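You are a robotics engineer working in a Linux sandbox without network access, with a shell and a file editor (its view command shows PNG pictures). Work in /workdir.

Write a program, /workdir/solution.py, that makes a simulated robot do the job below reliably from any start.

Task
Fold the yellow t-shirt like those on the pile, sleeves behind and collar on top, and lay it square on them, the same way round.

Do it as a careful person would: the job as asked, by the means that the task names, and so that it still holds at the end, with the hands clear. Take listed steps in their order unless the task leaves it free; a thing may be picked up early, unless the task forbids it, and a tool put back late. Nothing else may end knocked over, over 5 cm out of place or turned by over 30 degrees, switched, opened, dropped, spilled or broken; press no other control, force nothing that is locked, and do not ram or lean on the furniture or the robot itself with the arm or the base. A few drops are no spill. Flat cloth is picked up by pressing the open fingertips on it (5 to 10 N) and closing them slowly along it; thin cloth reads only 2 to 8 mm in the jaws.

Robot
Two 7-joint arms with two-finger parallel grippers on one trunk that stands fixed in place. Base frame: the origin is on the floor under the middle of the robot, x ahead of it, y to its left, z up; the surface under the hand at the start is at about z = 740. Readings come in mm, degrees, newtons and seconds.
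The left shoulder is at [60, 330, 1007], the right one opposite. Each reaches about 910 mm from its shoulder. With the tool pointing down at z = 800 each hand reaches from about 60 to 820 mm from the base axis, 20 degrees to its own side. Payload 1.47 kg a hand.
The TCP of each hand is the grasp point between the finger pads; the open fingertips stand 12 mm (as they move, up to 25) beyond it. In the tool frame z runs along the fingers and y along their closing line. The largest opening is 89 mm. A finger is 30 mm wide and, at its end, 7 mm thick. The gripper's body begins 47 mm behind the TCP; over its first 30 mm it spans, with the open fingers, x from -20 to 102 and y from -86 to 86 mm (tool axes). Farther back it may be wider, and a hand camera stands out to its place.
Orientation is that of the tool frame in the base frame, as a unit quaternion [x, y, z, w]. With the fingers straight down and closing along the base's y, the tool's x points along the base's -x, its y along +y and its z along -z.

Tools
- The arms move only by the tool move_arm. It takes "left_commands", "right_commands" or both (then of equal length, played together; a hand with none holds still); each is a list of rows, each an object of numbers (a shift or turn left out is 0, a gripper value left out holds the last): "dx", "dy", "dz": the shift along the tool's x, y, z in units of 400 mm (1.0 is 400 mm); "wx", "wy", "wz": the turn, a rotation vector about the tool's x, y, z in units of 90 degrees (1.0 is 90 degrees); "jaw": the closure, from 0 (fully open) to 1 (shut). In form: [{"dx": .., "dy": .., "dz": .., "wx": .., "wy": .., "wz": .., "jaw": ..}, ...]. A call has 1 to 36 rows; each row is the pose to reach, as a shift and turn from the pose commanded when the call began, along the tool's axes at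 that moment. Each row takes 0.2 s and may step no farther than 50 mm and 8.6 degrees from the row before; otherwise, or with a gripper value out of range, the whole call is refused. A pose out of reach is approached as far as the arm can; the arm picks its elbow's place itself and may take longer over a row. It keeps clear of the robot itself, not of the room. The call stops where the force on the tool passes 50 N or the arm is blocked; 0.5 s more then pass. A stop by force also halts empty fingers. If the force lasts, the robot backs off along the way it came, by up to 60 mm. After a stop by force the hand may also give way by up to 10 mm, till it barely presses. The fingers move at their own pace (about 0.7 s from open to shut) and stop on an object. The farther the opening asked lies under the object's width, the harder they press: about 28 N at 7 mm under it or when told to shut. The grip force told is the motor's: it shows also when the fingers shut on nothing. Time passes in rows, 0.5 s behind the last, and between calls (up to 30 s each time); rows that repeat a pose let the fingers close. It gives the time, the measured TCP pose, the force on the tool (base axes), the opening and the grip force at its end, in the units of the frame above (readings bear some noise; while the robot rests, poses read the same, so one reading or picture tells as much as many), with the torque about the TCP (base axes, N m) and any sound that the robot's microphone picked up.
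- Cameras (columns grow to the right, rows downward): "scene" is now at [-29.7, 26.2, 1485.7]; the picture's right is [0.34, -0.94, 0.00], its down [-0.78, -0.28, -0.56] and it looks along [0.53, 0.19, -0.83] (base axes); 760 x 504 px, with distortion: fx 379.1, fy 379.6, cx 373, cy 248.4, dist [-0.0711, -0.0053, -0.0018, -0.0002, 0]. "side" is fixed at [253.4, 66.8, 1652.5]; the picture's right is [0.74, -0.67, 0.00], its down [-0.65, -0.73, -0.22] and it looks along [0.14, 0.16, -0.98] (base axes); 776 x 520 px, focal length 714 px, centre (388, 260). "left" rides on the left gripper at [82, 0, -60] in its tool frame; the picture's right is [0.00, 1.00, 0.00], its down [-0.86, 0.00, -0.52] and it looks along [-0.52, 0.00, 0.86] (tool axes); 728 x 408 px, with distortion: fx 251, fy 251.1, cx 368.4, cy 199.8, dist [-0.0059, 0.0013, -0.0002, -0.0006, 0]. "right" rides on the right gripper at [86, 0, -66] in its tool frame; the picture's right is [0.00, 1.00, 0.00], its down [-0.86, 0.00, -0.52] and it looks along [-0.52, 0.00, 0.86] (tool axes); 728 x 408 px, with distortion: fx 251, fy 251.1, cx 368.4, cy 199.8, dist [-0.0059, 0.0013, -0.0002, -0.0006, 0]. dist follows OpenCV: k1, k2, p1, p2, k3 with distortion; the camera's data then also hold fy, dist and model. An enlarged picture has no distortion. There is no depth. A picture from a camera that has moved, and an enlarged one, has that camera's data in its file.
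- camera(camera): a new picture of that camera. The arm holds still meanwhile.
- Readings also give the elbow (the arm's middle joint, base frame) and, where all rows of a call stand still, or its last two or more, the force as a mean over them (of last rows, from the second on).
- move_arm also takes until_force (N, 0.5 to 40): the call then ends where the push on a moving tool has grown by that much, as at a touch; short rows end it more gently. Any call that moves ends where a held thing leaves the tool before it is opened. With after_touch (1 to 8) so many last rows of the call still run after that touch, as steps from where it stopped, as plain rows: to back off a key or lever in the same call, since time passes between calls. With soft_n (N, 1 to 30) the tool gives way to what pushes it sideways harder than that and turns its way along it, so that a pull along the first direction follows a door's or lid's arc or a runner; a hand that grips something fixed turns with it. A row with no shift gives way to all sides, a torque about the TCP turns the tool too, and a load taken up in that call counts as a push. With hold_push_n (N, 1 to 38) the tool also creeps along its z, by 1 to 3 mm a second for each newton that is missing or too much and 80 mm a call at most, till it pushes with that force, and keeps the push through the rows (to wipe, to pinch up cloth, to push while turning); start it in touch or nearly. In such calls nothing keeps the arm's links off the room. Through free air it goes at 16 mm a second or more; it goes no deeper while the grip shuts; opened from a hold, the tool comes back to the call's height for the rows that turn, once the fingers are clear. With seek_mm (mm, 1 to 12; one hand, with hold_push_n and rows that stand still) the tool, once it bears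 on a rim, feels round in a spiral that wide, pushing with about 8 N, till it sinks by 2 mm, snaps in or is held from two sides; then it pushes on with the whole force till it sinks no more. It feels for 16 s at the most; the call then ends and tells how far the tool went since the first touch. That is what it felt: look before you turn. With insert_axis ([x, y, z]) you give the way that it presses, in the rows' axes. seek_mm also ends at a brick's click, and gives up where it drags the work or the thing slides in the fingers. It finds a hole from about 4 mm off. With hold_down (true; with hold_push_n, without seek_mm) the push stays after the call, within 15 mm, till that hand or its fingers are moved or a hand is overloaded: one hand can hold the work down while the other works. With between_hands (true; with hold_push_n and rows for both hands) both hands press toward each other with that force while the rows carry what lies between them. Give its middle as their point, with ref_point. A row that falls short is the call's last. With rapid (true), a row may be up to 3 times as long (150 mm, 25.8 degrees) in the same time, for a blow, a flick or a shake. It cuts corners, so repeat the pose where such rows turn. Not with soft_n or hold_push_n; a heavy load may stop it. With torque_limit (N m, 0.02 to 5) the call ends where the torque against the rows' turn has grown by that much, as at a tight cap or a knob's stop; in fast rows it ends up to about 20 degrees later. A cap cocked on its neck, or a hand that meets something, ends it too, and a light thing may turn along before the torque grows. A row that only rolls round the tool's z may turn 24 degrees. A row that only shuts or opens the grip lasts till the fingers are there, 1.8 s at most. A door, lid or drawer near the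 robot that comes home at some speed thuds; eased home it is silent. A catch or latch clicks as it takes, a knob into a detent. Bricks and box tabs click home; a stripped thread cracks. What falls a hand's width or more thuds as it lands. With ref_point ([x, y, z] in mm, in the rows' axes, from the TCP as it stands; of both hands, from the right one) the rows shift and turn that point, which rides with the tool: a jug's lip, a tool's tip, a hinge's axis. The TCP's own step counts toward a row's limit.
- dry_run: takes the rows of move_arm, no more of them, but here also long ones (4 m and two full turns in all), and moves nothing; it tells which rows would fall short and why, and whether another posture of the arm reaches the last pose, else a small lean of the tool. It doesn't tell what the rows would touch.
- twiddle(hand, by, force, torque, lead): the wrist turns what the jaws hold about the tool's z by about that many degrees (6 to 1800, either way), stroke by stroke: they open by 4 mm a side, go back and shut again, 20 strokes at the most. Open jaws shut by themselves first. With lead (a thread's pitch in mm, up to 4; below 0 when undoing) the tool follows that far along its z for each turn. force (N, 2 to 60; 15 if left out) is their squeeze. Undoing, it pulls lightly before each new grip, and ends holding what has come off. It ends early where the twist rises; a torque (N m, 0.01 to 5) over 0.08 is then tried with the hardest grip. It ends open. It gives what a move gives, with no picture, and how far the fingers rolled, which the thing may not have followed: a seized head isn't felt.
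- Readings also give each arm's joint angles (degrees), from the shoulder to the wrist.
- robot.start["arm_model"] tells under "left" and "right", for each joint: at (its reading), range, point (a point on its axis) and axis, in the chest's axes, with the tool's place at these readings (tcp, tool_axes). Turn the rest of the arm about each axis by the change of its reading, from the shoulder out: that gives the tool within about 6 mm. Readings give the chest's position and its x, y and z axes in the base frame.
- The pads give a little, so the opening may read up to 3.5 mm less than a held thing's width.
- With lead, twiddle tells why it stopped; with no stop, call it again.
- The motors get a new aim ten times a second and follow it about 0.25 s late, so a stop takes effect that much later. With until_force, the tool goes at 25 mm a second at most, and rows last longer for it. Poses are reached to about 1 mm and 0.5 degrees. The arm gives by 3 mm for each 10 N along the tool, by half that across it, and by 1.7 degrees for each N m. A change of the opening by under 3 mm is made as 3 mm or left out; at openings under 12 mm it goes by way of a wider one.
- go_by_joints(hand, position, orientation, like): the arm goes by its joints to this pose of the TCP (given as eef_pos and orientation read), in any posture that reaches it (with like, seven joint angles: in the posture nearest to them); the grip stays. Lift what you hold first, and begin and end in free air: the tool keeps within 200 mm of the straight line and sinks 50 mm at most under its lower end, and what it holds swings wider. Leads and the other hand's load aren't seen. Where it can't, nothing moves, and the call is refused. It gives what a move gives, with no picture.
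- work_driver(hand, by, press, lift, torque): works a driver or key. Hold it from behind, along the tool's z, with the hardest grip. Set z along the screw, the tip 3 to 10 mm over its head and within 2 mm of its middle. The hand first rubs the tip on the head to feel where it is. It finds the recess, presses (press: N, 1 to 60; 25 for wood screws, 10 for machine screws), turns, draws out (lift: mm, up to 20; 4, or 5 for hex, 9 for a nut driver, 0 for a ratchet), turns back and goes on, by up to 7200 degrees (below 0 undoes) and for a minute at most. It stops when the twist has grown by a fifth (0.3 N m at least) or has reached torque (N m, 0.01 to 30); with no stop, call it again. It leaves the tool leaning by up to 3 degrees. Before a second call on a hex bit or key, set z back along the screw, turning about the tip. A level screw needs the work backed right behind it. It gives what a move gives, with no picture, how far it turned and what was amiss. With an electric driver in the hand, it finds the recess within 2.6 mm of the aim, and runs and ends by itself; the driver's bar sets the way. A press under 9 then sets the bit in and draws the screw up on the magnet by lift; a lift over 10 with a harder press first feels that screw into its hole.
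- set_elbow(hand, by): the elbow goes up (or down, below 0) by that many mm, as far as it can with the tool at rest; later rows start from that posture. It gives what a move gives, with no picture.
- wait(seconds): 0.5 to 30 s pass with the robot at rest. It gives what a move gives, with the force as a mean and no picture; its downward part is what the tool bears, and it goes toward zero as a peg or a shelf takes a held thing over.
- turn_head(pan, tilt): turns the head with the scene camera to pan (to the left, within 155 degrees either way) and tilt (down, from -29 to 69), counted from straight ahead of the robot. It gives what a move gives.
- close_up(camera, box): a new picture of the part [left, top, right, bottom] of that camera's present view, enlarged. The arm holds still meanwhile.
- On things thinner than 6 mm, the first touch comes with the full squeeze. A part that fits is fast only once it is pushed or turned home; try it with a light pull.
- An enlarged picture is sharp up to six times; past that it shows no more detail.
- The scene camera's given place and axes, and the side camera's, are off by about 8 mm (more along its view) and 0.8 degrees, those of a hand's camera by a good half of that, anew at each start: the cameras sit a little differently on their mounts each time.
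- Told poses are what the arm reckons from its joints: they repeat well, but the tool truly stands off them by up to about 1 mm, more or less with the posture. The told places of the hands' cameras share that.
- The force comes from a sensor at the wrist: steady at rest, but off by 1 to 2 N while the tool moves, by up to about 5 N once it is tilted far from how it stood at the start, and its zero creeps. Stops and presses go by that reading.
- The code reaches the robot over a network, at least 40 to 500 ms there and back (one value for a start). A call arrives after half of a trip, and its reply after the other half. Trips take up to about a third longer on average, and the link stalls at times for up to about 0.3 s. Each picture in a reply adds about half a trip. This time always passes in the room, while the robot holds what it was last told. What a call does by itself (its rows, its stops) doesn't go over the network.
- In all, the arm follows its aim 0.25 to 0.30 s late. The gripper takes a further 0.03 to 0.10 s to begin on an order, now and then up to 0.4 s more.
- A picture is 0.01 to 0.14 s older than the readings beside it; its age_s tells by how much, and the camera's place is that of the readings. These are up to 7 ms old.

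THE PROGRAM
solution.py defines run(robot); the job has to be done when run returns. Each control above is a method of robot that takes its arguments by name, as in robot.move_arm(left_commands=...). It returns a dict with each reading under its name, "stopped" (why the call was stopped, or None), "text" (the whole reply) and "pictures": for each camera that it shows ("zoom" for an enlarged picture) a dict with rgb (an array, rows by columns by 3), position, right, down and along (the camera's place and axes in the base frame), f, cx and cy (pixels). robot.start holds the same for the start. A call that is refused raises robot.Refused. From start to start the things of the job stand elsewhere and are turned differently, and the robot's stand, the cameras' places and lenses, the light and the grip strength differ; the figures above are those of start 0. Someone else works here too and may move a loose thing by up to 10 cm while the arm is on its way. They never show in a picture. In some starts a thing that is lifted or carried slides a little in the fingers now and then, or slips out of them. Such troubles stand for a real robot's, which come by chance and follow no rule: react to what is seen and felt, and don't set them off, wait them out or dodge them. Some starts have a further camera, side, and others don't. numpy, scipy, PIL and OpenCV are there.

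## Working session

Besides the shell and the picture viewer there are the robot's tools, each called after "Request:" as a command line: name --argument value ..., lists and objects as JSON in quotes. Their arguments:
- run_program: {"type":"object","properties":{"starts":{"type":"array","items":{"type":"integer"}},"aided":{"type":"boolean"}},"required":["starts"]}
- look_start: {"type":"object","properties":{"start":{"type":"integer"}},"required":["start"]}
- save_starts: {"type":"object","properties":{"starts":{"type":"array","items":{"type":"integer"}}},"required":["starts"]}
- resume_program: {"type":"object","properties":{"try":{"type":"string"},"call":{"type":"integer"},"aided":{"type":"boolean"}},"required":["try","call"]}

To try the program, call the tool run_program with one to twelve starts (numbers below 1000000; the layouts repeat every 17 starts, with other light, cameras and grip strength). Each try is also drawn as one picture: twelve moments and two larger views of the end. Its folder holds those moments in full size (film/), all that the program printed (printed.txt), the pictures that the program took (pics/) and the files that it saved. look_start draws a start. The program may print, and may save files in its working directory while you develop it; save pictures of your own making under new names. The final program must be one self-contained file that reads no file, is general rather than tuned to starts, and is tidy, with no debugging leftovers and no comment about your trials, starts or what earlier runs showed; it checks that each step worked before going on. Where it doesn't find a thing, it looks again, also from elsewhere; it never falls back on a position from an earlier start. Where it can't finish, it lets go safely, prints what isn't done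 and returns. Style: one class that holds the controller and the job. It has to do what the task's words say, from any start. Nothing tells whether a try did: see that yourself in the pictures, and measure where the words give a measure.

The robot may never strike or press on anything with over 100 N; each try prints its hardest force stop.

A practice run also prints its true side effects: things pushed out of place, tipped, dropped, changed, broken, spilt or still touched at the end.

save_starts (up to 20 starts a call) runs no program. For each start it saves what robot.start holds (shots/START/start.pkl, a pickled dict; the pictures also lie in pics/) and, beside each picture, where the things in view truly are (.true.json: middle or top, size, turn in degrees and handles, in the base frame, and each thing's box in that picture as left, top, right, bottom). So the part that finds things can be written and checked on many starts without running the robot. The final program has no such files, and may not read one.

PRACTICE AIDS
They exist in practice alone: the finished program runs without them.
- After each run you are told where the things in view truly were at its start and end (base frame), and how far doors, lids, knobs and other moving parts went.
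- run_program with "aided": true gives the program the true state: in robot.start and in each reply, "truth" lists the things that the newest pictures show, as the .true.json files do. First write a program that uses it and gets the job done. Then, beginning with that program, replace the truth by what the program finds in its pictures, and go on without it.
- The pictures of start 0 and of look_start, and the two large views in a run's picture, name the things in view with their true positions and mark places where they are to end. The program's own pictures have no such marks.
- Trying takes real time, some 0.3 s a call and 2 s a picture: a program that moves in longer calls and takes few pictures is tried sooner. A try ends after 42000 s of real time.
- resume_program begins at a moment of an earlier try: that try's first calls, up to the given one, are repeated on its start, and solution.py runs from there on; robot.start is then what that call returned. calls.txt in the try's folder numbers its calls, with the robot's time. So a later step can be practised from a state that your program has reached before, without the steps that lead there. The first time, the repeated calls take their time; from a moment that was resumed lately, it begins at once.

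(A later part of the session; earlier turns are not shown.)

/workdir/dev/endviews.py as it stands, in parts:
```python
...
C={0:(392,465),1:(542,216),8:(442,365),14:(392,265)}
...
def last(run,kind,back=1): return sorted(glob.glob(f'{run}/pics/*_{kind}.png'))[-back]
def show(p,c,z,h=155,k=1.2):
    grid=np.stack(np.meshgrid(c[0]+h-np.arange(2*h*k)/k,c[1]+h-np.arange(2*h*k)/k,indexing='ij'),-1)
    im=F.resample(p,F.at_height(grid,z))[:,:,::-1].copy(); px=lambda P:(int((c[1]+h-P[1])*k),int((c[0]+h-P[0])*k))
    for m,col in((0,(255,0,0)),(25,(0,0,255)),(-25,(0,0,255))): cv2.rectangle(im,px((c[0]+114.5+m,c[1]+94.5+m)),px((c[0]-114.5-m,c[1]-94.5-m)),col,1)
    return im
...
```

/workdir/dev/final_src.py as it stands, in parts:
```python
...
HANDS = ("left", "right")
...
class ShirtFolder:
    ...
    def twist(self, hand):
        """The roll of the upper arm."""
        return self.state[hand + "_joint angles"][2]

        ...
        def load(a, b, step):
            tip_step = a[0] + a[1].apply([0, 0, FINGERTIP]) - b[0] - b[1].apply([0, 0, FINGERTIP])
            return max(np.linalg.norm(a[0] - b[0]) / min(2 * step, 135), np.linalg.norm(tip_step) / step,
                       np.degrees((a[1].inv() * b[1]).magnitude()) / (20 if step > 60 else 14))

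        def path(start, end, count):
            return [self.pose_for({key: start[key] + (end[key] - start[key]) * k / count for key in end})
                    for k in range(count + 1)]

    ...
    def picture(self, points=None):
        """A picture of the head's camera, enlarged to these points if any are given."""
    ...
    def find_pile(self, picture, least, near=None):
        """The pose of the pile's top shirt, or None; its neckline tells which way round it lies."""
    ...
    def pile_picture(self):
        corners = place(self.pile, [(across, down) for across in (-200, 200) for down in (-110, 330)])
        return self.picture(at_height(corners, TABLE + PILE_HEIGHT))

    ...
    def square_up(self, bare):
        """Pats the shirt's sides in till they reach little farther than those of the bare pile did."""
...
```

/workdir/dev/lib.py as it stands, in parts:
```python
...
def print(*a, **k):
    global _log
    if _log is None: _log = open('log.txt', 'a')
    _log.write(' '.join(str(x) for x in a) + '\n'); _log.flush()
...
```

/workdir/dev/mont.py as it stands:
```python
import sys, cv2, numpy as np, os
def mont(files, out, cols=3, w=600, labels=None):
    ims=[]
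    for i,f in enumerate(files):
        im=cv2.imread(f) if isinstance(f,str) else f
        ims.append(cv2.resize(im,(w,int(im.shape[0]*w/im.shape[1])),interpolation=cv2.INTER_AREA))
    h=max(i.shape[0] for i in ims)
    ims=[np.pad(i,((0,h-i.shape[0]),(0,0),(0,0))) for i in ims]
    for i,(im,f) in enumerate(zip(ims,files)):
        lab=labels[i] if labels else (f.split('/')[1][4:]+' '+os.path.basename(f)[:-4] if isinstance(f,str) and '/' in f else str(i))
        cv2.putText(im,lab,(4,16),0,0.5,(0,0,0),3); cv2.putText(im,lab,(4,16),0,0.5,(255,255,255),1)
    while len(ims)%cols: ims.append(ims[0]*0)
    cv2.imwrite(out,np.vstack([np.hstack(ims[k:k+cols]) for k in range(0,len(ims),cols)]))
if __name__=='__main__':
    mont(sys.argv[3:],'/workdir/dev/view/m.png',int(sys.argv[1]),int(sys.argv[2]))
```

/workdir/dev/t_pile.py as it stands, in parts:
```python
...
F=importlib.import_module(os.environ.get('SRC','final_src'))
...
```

View /workdir/dev/view/m.png

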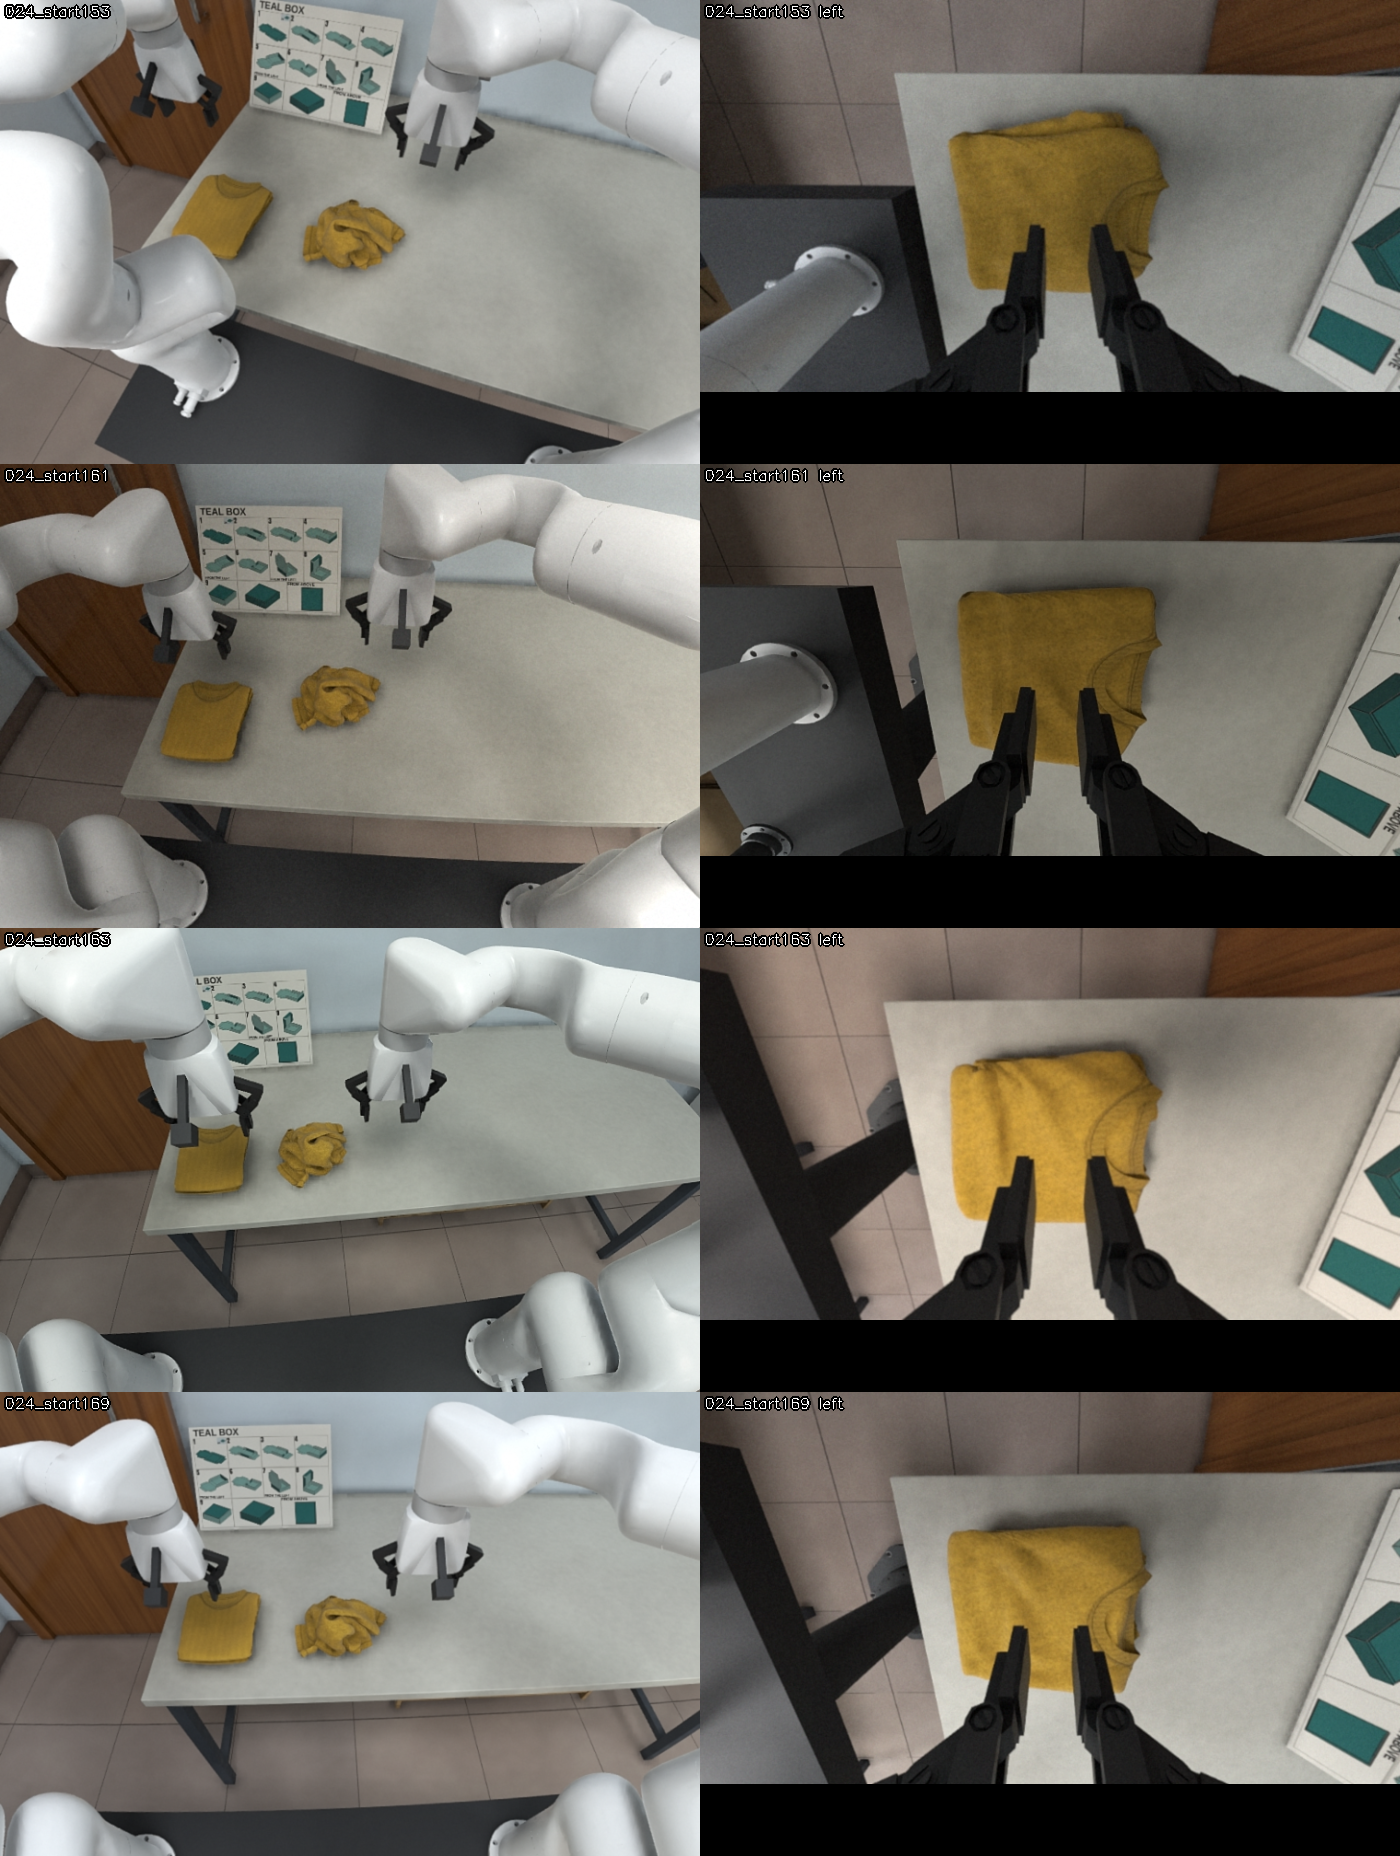

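```bash
cd /workdir && cat > dev/exp2.py <<'EOF'


class Exp(ShirtFolder):
    def side_views(s):
        r=super().side_views(); print(round(s.state['t']),r); return r
    def pat(s,hand,down):
        print('pat',hand,down); super().pat(hand,down); print('  ',s.state['stopped'],[s.twist(h) for h in HANDS])
    def work(s):
        p=s.picture(); s.pile=s.find_pile(p,0.3)
        s.pile=min([np.array([546,366,0.5]),np.array([496,466,1.0])],key=lambda q:np.linalg.norm(q[:2]-s.pile[:2])); print(s.pile)
        s.front=s.pile[0]-297; s.on_pile=True; s.pile_picture()
        try: s.square_up(dict.fromkeys(HANDS,94))
        except RuntimeError as e: print(e)
        s.pile_picture()
def run(robot): Exp(robot).work()
EOF
cat dev/final_src.py dev/exp2.py > solution.py; python3 -c "import solution"
```

```text
(no output)
```

Request:
resume_program --try "024_start161" --call 78

```text
start 161: the program ran to its end; ended at 234 s after 30 calls; force stops 0; side effects: none; picture: runs/026_start161/film.png
truly, at the start (base frame, mm): yellow t-shirt middle [533.0, 65.0, 770.0], its own corners (two of the hem, then the upper outer ends) [[502.0, 56.0, 751.0], [526.0, 48.0, 741.0], [582.0, -27.0, 741.0], [522.0, 167.0, 742.0]], the middle of its top edge [581.0, 77.0, 742.0], 22% lying open; folded yellow t-shirt middle [442.0, 365.0, 771.0], turned -89.0 degrees; folded yellow t-shirt middle [452.0, 370.0, 750.0], turned -91.0 degrees
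truly, at the end (base frame, mm): yellow t-shirt middle [432.0, 363.0, 795.0], its own corners (two of the hem, then the upper outer ends) [[539.0, 438.0, 789.0], [524.0, 291.0, 799.0], [409.0, 326.0, 787.0], [479.0, 346.0, 788.0]], the middle of its top edge [545.0, 361.0, 783.0], 30% lying open; folded yellow t-shirt middle [442.0, 366.0, 771.0], turned -89.0 degrees; folded yellow t-shirt middle [452.0, 370.0, 750.0], turned -91.0 degrees
[5.46e+02 3.66e+02 5.00e-01]
179 ({'left': np.float64(102.39753678547068), 'right': np.float64(117.48936786266653)}, {'left': np.float64(65.14228644339467), 'right': np.float64(63.01864388328838)})
pat right 63.01864388328838
   None [-6.9, -39.4]
196 ({'left': np.float64(102.51970828244791), 'right': np.float64(109.19297027120844)}, {'left': np.float64(70.12464298771877), 'right': np.float64(85.93922929427895)})
pat right 85.93922929427895
   None [1.5, -39.8]
214 ({'left': np.float64(102.41498985646741), 'right': np.float64(105.69926163785745)}, {'left': np.float64(67.13348375402464), 'right': np.float64(57.91411584198703)})
pat right 57.91411584198703
   None [7.9, -3.5]
234 ({'left': np.float64(102.44989599846092), 'right': np.float64(105.59454321187695)}, {'left': np.float64(65.13355990789628), 'right': np.float64(76.92211891570466)})
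```

```bash
cd /workdir && cat > dev/pats.py <<'EOF'
import sys,glob; sys.path.insert(0,'/workdir/dev')
from endviews import *
run=sys.argv[1]; n=int(run.split('start')[1]); c=np.array(C[n%17],float)
L=sorted(glob.glob(run+'/pics/*_left.png'))[1:]; Z=sorted(glob.glob(run+'/pics/*_zoom.png'))
k=int(sys.argv[2]) if len(sys.argv)>2 else 0
ims=[show(load(f),c,794) for f in L[k::2]]; ls=[os.path.basename(f) for f in L[k::2]]
while len(ims)%4: ims.append(ims[0]*0); ls.append('')
for z in (Z[0],Z[-1]):
    im=cv2.imread(z); im=cv2.resize(im,(744,int(744*im.shape[0]/im.shape[1]))); h=im.shape[0]; im=im[max(0,h//2-186):h//2+186]
    ims+= [im[:,:372].copy(),im[:,372:].copy()]; ls+=[os.path.basename(z),'']
mont(ims,'dev/view/m.png',4,372,ls)
EOF
ls runs/026_start161/pics | grep png; python3 dev/pats.py runs/026_start161 1
```

```text
104_scene.png
105_zoom.png
107_left.png
109_left.png
116_left.png
118_left.png
124_left.png
126_left.png
134_left.png
136_left.png
138_zoom.png
```

View /workdir/dev/view/m.png

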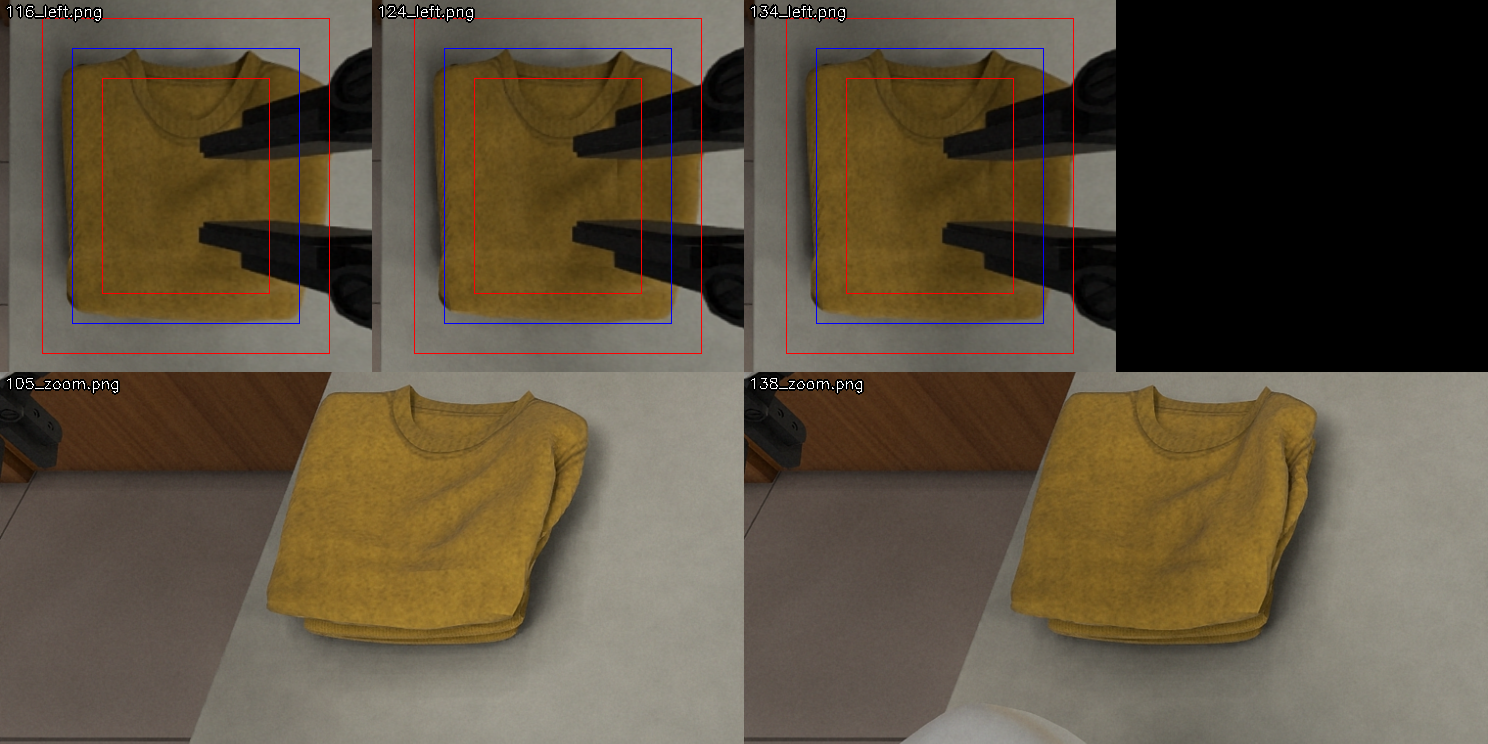

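Request:
resume_program --try "024_start153" --call 77

```text
start 153: the program ran to its end; ended at 228 s after 22 calls; force stops 0; side effects: none; picture: runs/027_start153/film.png
truly, at the start (base frame, mm): yellow t-shirt middle [432.0, 152.0, 770.0], its own corners (two of the hem, then the upper outer ends) [[400.0, 146.0, 751.0], [424.0, 136.0, 741.0], [473.0, 57.0, 741.0], [430.0, 255.0, 742.0]], the middle of its top edge [481.0, 160.0, 742.0], 22% lying open; folded yellow t-shirt middle [392.0, 465.0, 771.0], turned -89.0 degrees; folded yellow t-shirt middle [402.0, 469.0, 750.0], turned -91.0 degrees
truly, at the end (base frame, mm): yellow t-shirt middle [378.0, 464.0, 797.0], its own corners (two of the hem, then the upper outer ends) [[451.0, 548.0, 783.0], [466.0, 421.0, 795.0], [338.0, 429.0, 790.0], [395.0, 500.0, 791.0]], the middle of its top edge [501.0, 448.0, 783.0], 30% lying open; folded yellow t-shirt middle [392.0, 465.0, 771.0], turned -89.0 degrees; folded yellow t-shirt middle [402.0, 469.0, 750.0], turned -91.0 degrees
[496. 466.   1.]
194 ({'left': np.float64(111.37943898218572), 'right': np.float64(97.96029036891424)}, {'left': np.float64(71.08656944475266), 'right': np.float64(107.72909633030582)})
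pat left 71.08656944475266
   None [-18.7, -3.1]
210 ({'left': np.float64(105.48506724987107), 'right': np.float64(97.99519518178882)}, {'left': np.float64(88.17124229459773), 'right': np.float64(107.69419151743126)})
pat left 88.17124229459773
   None [-15.7, -3.1]
227 ({'left': np.float64(103.59008629818199), 'right': np.float64(97.99519518178882)}, {'left': np.float64(94.22268568484793), 'right': np.float64(109.65898209486947)})
```

```bash
cd /workdir && sed -i "s#_left.png'))\[1:\]#_left.png'))#" dev/pats.py && python3 dev/pats.py runs/027_start153 0
```

```text
(no output)
```

View /workdir/dev/view/m.png

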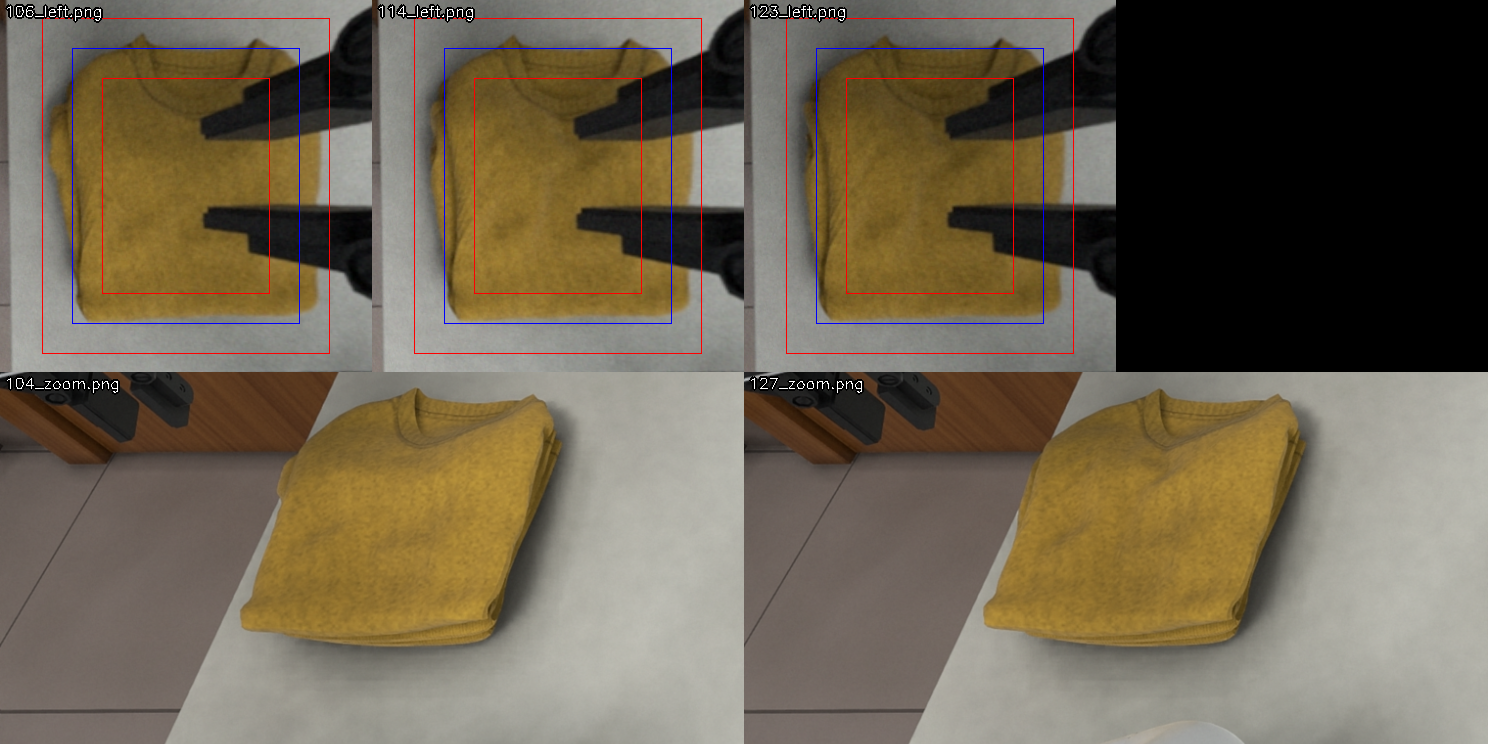

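```bash
cd /workdir && cp dev/final_src.py solution.py && cp solution.py dev/final_028.py && python3 -m pyflakes solution.py 2>/dev/null; python3 -c "import solution" && python3 dev/ghost3.py 0 10 2>&1 | grep -v "^    \[" | cut -c1-150 | tail -30
```

```text
===== 0
At 20 s the work broke off: the shirt slipped out of the fingers.
  put_down True [(array([330., 500., 260.]), array([0., 0.]), -0.0222747457863955), (array([620.,   0.,  30.]), array([0., 0.]), -0.0203534382842104)]
At 48 s the work broke off: the shirt slipped out of the fingers.
  put_down True [(array([620.,  -0.,  30.]), array([0., 0.]), -0.020285532479323465), (array([ 330., -620.,  260.]), array([0., 0.]), -0.0187242817559
At 90 s the work broke off: the shirt slipped out of the fingers.
  put_down True [(array([330., 500., 260.]), array([0., 0.]), -0.022288847198221027), (array([620.,   0.,  30.]), array([0., 0.]), -0.0203534382841966
At 133 s the work broke off: the shirt slipped out of the fingers.
  put_down True [(array([620.,  -0.,  30.]), array([0., 0.]), -0.020285532479306766), (array([ 330., -620.,  260.]), array([0., 0.]), -0.0187265074605
At 297 s the work broke off: the collar is not in its place on top.
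The shirt lies folded on the pile.
t 446.0
===== 10
At 20 s the work broke off: the shirt slipped out of the fingers.
  put_down True [(array([330., 500., 260.]), array([0., 0.]), -0.020789927931993094), (array([ 720., -106.,   30.]), array([2., 1.]), -0.0214157812858
At 48 s the work broke off: the shirt slipped out of the fingers.
  put_down True [(array([ 720., -106.,   35.]), array([ 20., -13.]), -0.0233421115165903), (array([ 330., -620.,  260.]), array([0., 0.]), -0.01734359
At 91 s the work broke off: the shirt slipped out of the fingers.
  put_down True [(array([330., 500., 260.]), array([0., 0.]), -0.02078093122944475), (array([ 720., -106.,   30.]), array([2., 1.]), -0.02141578128586
At 134 s the work broke off: the shirt slipped out of the fingers.
  put_down True [(array([ 720., -106.,   35.]), array([ 20., -13.]), -0.023336290980470912), (array([ 330., -620.,  260.]), array([0., 0.]), -0.017339
At 299 s the work broke off: the collar is not in its place on top.
The shirt lies folded on the pile.
t 448.4
```

Request:
run_program --starts '[170,171,172,174,177,178,179,180,181,183,184,186]'

```text
start 170: the program ran to its end; ended at 649 s after 308 calls; force stops 0; side effects: none; picture: runs/028_start170/film.png
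truly, at the start (base frame, mm): yellow t-shirt middle [432.0, 152.0, 770.0], its own corners (two of the hem, then the upper outer ends) [[400.0, 146.0, 751.0], [424.0, 137.0, 741.0], [473.0, 57.0, 741.0], [430.0, 255.0, 742.0]], the middle of its top edge [481.0, 160.0, 742.0], 22% lying open; folded yellow t-shirt middle [392.0, 465.0, 771.0], turned -89.0 degrees; folded yellow t-shirt middle [402.0, 470.0, 750.0], turned -91.0 degrees
truly, at the end (base frame, mm): yellow t-shirt middle [374.0, 468.0, 797.0], its own corners (two of the hem, then the upper outer ends) [[423.0, 554.0, 797.0], [427.0, 434.0, 787.0], [439.0, 405.0, 783.0], [446.0, 460.0, 799.0]], the middle of its top edge [505.0, 473.0, 783.0], 30% lying open; folded yellow t-shirt middle [392.0, 466.0, 771.0], turned -89.0 degrees; folded yellow t-shirt middle [402.0, 470.0, 750.0], turned -91.0 degrees
At 218 s the work broke off: the collar is not in its place on top.
At 317 s the work broke off: the shirt slipped out of the fingers.
At 396 s the work broke off: the pinches at a corner missed.
The shirt lies folded on the pile.

start 171: the program ran to its end; ended at 175 s after 92 calls; force stops 0; side effects: none; picture: runs/028_start171/film.png
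truly, at the start (base frame, mm): yellow t-shirt middle [574.0, -35.0, 770.0], its own corners (two of the hem, then the upper outer ends) [[542.0, -43.0, 751.0], [566.0, -52.0, 741.0], [617.0, -130.0, 741.0], [569.0, 67.0, 742.0]], the middle of its top edge [623.0, -26.0, 742.0], 22% lying open; folded yellow t-shirt middle [542.0, 216.0, 771.0], turned -89.0 degrees; folded yellow t-shirt middle [552.0, 220.0, 750.0], turned -91.0 degrees
truly, at the end (base frame, mm): yellow t-shirt middle [527.0, 217.0, 796.0], its own corners (two of the hem, then the upper outer ends) [[646.0, 253.0, 794.0], [627.0, 137.0, 795.0], [520.0, 234.0, 795.0], [564.0, 193.0, 796.0]], the middle of its top edge [641.0, 227.0, 790.0], 28% lying open; folded yellow t-shirt middle [542.0, 216.0, 771.0], turned -89.0 degrees; folded yellow t-shirt middle [552.0, 220.0, 750.0], turned -91.0 degrees
The shirt lies folded on the pile.

start 172: the program ran to its end; ended at 212 s after 104 calls; force stops 0; side effects: none; picture: runs/028_start172/film.png
truly, at the start (base frame, mm): yellow t-shirt middle [516.0, -100.0, 770.0], its own corners (two of the hem, then the upper outer ends) [[484.0, -109.0, 751.0], [509.0, -117.0, 741.0], [564.0, -193.0, 741.0], [506.0, 2.0, 742.0]], the middle of its top edge [564.0, -89.0, 742.0], 22% lying open; folded yellow t-shirt middle [442.0, 215.0, 771.0], turned -89.0 degrees; folded yellow t-shirt middle [452.0, 219.0, 750.0], turned -91.0 degrees
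truly, at the end (base frame, mm): yellow t-shirt middle [417.0, 211.0, 797.0], its own corners (two of the hem, then the upper outer ends) [[482.0, 263.0, 786.0], [467.0, 152.0, 788.0], [462.0, 234.0, 784.0], [444.0, 163.0, 809.0]], the middle of its top edge [548.0, 206.0, 783.0], 29% lying open; folded yellow t-shirt middle [442.0, 215.0, 771.0], turned -89.0 degrees; folded yellow t-shirt middle [452.0, 219.0, 750.0], turned -91.0 degrees
The shirt lies folded on the pile.

start 174: the program ran to its end; ended at 552 s after 249 calls; force stops 0; side effects: none; picture: runs/028_start174/film.png
truly, at the start (base frame, mm): yellow t-shirt middle [602.0, -45.0, 770.0], its own corners (two of the hem, then the upper outer ends) [[569.0, -47.0, 751.0], [591.0, -60.0, 741.0], [628.0, -146.0, 741.0], [615.0, 57.0, 742.0]], the middle of its top edge [651.0, -45.0, 742.0], 22% lying open; folded yellow t-shirt middle [492.0, 266.0, 771.0], turned -89.0 degrees; folded yellow t-shirt middle [502.0, 270.0, 750.0], turned -91.0 degrees
truly, at the end (base frame, mm): yellow t-shirt middle [482.0, 265.0, 796.0], its own corners (two of the hem, then the upper outer ends) [[588.0, 341.0, 796.0], [568.0, 244.0, 783.0], [536.0, 300.0, 798.0], [517.0, 230.0, 803.0]], the middle of its top edge [592.0, 247.0, 783.0], 28% lying open; folded yellow t-shirt middle [492.0, 266.0, 771.0], turned -89.0 degrees; folded yellow t-shirt middle [502.0, 270.0, 750.0], turned -91.0 degrees
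At 203 s the work broke off: the collar is not in its place on top.
At 355 s the work broke off: the pinches at the hem missed.
The shirt lies folded on the pile; not done: the collar is not in its place on top.

start 177: the program ran to its end; ended at 375 s after 163 calls; force stops 0; side effects: none; picture: runs/028_start177/film.png
truly, at the start (base frame, mm): yellow t-shirt middle [386.0, -69.0, 770.0], its own corners (two of the hem, then the upper outer ends) [[361.0, -91.0, 751.0], [387.0, -87.0, 741.0], [470.0, -129.0, 741.0], [329.0, 17.0, 742.0]], the middle of its top edge [423.0, -37.0, 742.0], 22% lying open; folded yellow t-shirt middle [392.0, 215.0, 771.0], turned -89.0 degrees; folded yellow t-shirt middle [402.0, 220.0, 750.0], turned -91.0 degrees
truly, at the end (base frame, mm): yellow t-shirt middle [377.0, 221.0, 796.0], its own corners (two of the hem, then the upper outer ends) [[473.0, 257.0, 794.0], [463.0, 179.0, 788.0], [416.0, 262.0, 790.0], [416.0, 195.0, 804.0]], the middle of its top edge [495.0, 224.0, 783.0], 28% lying open; folded yellow t-shirt middle [392.0, 216.0, 771.0], turned -89.0 degrees; folded yellow t-shirt middle [402.0, 220.0, 750.0], turned -91.0 degrees
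At 172 s the work broke off: the folded shirt is not of the pile's shape.
The shirt lies folded on the pile.

start 178: the program ran to its end; ended at 240 s after 106 calls; force stops 0; side effects: none; picture: runs/028_start178/film.png
truly, at the start (base frame, mm): yellow t-shirt middle [533.0, 65.0, 770.0], its own corners (two of the hem, then the upper outer ends) [[502.0, 56.0, 751.0], [526.0, 48.0, 741.0], [582.0, -27.0, 741.0], [522.0, 167.0, 742.0]], the middle of its top edge [581.0, 77.0, 742.0], 22% lying open; folded yellow t-shirt middle [442.0, 365.0, 771.0], turned -89.0 degrees; folded yellow t-shirt middle [452.0, 370.0, 750.0], turned -91.0 degrees
truly, at the end (base frame, mm): yellow t-shirt middle [431.0, 365.0, 795.0], its own corners (two of the hem, then the upper outer ends) [[530.0, 443.0, 783.0], [521.0, 319.0, 794.0], [442.0, 366.0, 786.0], [496.0, 342.0, 799.0]], the middle of its top edge [546.0, 359.0, 783.0], 30% lying open; folded yellow t-shirt middle [442.0, 366.0, 771.0], turned -89.0 degrees; folded yellow t-shirt middle [452.0, 370.0, 750.0], turned -91.0 degrees
The shirt lies folded on the pile.

start 179: the program ran to its end; ended at 163 s after 85 calls; force stops 0; side effects: none; picture: runs/028_start179/film.png
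truly, at the start (base frame, mm): yellow t-shirt middle [515.0, -92.0, 770.0], its own corners (two of the hem, then the upper outer ends) [[486.0, -109.0, 751.0], [512.0, -110.0, 741.0], [584.0, -169.0, 741.0], [478.0, 4.0, 742.0]], the middle of its top edge [558.0, -69.0, 742.0], 22% lying open; folded yellow t-shirt middle [442.0, 215.0, 771.0], turned -89.0 degrees; folded yellow t-shirt middle [452.0, 220.0, 750.0], turned -91.0 degrees
truly, at the end (base frame, mm): yellow t-shirt middle [426.0, 218.0, 795.0], its own corners (two of the hem, then the upper outer ends) [[525.0, 275.0, 783.0], [514.0, 184.0, 799.0], [440.0, 242.0, 793.0], [488.0, 192.0, 799.0]], the middle of its top edge [542.0, 215.0, 783.0], 28% lying open; folded yellow t-shirt middle [442.0, 215.0, 771.0], turned -89.0 degrees; folded yellow t-shirt middle [452.0, 220.0, 750.0], turned -91.0 degrees
The shirt lies folded on the pile.

start 180: the program ran to its end; ended at 189 s after 84 calls; force stops 0; side effects: none; picture: runs/028_start180/film.png
truly, at the start (base frame, mm): yellow t-shirt middle [599.0, -4.0, 770.0], its own corners (two of the hem, then the upper outer ends) [[571.0, -22.0, 751.0], [597.0, -22.0, 741.0], [673.0, -76.0, 741.0], [556.0, 90.0, 742.0]], the middle of its top edge [640.0, 22.0, 742.0], 22% lying open; folded yellow t-shirt middle [592.0, 266.0, 771.0], turned -89.0 degrees; folded yellow t-shirt middle [602.0, 270.0, 750.0], turned -91.0 degrees
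truly, at the end (base frame, mm): yellow t-shirt middle [581.0, 269.0, 796.0], its own corners (two of the hem, then the upper outer ends) [[672.0, 326.0, 790.0], [670.0, 211.0, 784.0], [603.0, 304.0, 787.0], [648.0, 263.0, 803.0]], the middle of its top edge [694.0, 254.0, 783.0], 29% lying open; folded yellow t-shirt middle [592.0, 266.0, 771.0], turned -89.0 degrees; folded yellow t-shirt middle [602.0, 270.0, 750.0], turned -91.0 degrees
The shirt lies folded on the pile.

start 181: the program ran to its end; ended at 195 s after 86 calls; force stops 0; side effects: none; picture: runs/028_start181/film.png
truly, at the start (base frame, mm): yellow t-shirt middle [589.0, -5.0, 770.0], its own corners (two of the hem, then the upper outer ends) [[556.0, -9.0, 751.0], [579.0, -20.0, 741.0], [623.0, -103.0, 741.0], [593.0, 98.0, 742.0]], the middle of its top edge [638.0, 0.0, 742.0], 22% lying open; folded yellow t-shirt middle [592.0, 266.0, 771.0], turned -89.0 degrees; folded yellow t-shirt middle [602.0, 270.0, 750.0], turned -91.0 degrees
truly, at the end (base frame, mm): yellow t-shirt middle [574.0, 267.0, 796.0], its own corners (two of the hem, then the upper outer ends) [[675.0, 300.0, 797.0], [683.0, 223.0, 798.0], [563.0, 280.0, 786.0], [617.0, 239.0, 803.0]], the middle of its top edge [685.0, 255.0, 797.0], 25% lying open; folded yellow t-shirt middle [592.0, 266.0, 771.0], turned -89.0 degrees; folded yellow t-shirt middle [602.0, 270.0, 750.0], turned -91.0 degrees
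The shirt lies folded on the pile.

start 183: the program ran to its end; ended at 178 s after 90 calls; force stops 0; side effects: none; picture: runs/028_start183/film.png
truly, at the start (base frame, mm): yellow t-shirt middle [519.0, -68.0, 770.0], its own corners (two of the hem, then the upper outer ends) [[486.0, -77.0, 751.0], [511.0, -85.0, 741.0], [564.0, -161.0, 741.0], [510.0, 34.0, 742.0]], the middle of its top edge [566.0, -58.0, 742.0], 22% lying open; folded yellow t-shirt middle [392.0, 215.0, 771.0], turned -89.0 degrees; folded yellow t-shirt middle [402.0, 220.0, 750.0], turned -91.0 degrees
truly, at the end (base frame, mm): yellow t-shirt middle [378.0, 223.0, 794.0], its own corners (two of the hem, then the upper outer ends) [[476.0, 269.0, 783.0], [476.0, 162.0, 788.0], [394.0, 267.0, 791.0], [433.0, 202.0, 793.0]], the middle of its top edge [497.0, 229.0, 783.0], 28% lying open; folded yellow t-shirt middle [392.0, 215.0, 771.0], turned -89.0 degrees; folded yellow t-shirt middle [402.0, 220.0, 750.0], turned -91.0 degrees
The shirt lies folded on the pile.

start 184: the program ran to its end; ended at 144 s after 77 calls; force stops 0; side effects: none; picture: runs/028_start184/film.png
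truly, at the start (base frame, mm): yellow t-shirt middle [392.0, -28.0, 770.0], its own corners (two of the hem, then the upper outer ends) [[360.0, -38.0, 751.0], [384.0, -45.0, 741.0], [441.0, -119.0, 741.0], [379.0, 74.0, 742.0]], the middle of its top edge [439.0, -16.0, 742.0], 22% lying open; folded yellow t-shirt middle [392.0, 265.0, 771.0], turned -89.0 degrees; folded yellow t-shirt middle [402.0, 270.0, 750.0], turned -91.0 degrees
truly, at the end (base frame, mm): yellow t-shirt middle [382.0, 267.0, 795.0], its own corners (two of the hem, then the upper outer ends) [[478.0, 311.0, 783.0], [468.0, 203.0, 788.0], [402.0, 298.0, 794.0], [433.0, 240.0, 797.0]], the middle of its top edge [501.0, 264.0, 783.0], 29% lying open; folded yellow t-shirt middle [392.0, 265.0, 771.0], turned -89.0 degrees; folded yellow t-shirt middle [402.0, 270.0, 750.0], turned -91.0 degrees
The shirt lies folded on the pile.

start 186: the program ran to its end; ended at 211 s after 109 calls; force stops 0; side effects: none; picture: runs/028_start186/film.png
truly, at the start (base frame, mm): yellow t-shirt middle [582.0, -29.0, 770.0], its own corners (two of the hem, then the upper outer ends) [[549.0, -31.0, 751.0], [572.0, -44.0, 741.0], [610.0, -129.0, 741.0], [592.0, 73.0, 742.0]], the middle of its top edge [631.0, -27.0, 742.0], 22% lying open; folded yellow t-shirt middle [592.0, 266.0, 771.0], turned -89.0 degrees; folded yellow t-shirt middle [602.0, 270.0, 750.0], turned -91.0 degrees
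truly, at the end (base frame, mm): yellow t-shirt middle [576.0, 272.0, 794.0], its own corners (two of the hem, then the upper outer ends) [[691.0, 340.0, 793.0], [687.0, 218.0, 800.0], [604.0, 277.0, 789.0], [625.0, 264.0, 795.0]], the middle of its top edge [679.0, 278.0, 800.0], 28% lying open; folded yellow t-shirt middle [592.0, 266.0, 771.0], turned -89.0 degrees; folded yellow t-shirt middle [602.0, 270.0, 750.0], turned -91.0 degrees
The shirt lies folded on the pile.
```

```bash
cd /workdir && cat > dev/measure2.py <<'EOF'
"""Final stack against the bare pile, from the program's own wrist and head pictures."""
import sys,glob; sys.path.insert(0,'/workdir/dev')
from endviews import *
class G(F.ShirtFolder):
    def __init__(s,pile,pics): s.pile=pile; s.pics=[load(p) for p in pics]; s.front=pile[0]-297
    def go(s,*a,**k): pass
    def park(s,*a,**k): pass
    def call(s,*a,**k): return {'pictures':{'left':s.pics.pop(0)}}
ims=[];ls=[];im2=[]
for run in sorted(glob.glob(sys.argv[1])):
    n=int(run.split('start')[1]); c=np.array(C[n%17],float); pile=np.r_[c+[105,1.8],1.0]
    L=sorted(glob.glob(run+'/pics/*_left.png'))[1:]
    R=[G(pile,L[k:k+2]).side_views()[0] for k in range(0,len(L),2)]
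    print(n,'bare %.0f %.0f |'%(R[0]['left'],R[0]['right']),' | '.join('%+.0f %+.0f'%(r['left']-R[0]['left'],r['right']-R[0]['right']) for r in R[1:]))
    a,b=show(load(L[-2]),c,798),show(load(L[-1]),c,798); h=a.shape[1]//2
    ims.append(np.hstack([a[:,:h],b[:,h:]])); ls.append(str(n))
    im2.append(load(last(run,'zoom',2))['rgb'][:,:,::-1].copy())
mont(ims,'dev/view/m.png',4,372,ls); mont(im2,'dev/view/m2.png',4,450,ls)
EOF
python3 dev/measure2.py 'runs/028_*'
```

```text
170 bare 95 90 | -0 +10 | +0 +8 | +0 +8 | +0 +8 | +0 +0 | +11 +0 | +6 +0
171 bare 99 95 | +7 +11 | +8 +8
172 bare 99 94 | +0 +14 | +0 +12 | +0 +12 | +1 +12
174 bare 100 95 | +7 +20 | +7 +15 | +7 +16 | +7 +13 | +0 +0 | +1 +12 | +1 +8
177 bare 100 92 | +0 +0 | +8 -0
178 bare 103 98 | +9 +20 | +9 +14 | +9 +11 | +10 +12
179 bare 100 92 | +10 +1
180 bare 101 94 | +12 +4 | +7 +6
181 bare 101 96 | -0 +0
183 bare 98 90 | +16 +2 | +9 +2
184 bare 100 90 | +7 +8
186 bare 100 92 | +27 +5 | +17 +5 | +13 +5 | +10 +5
```

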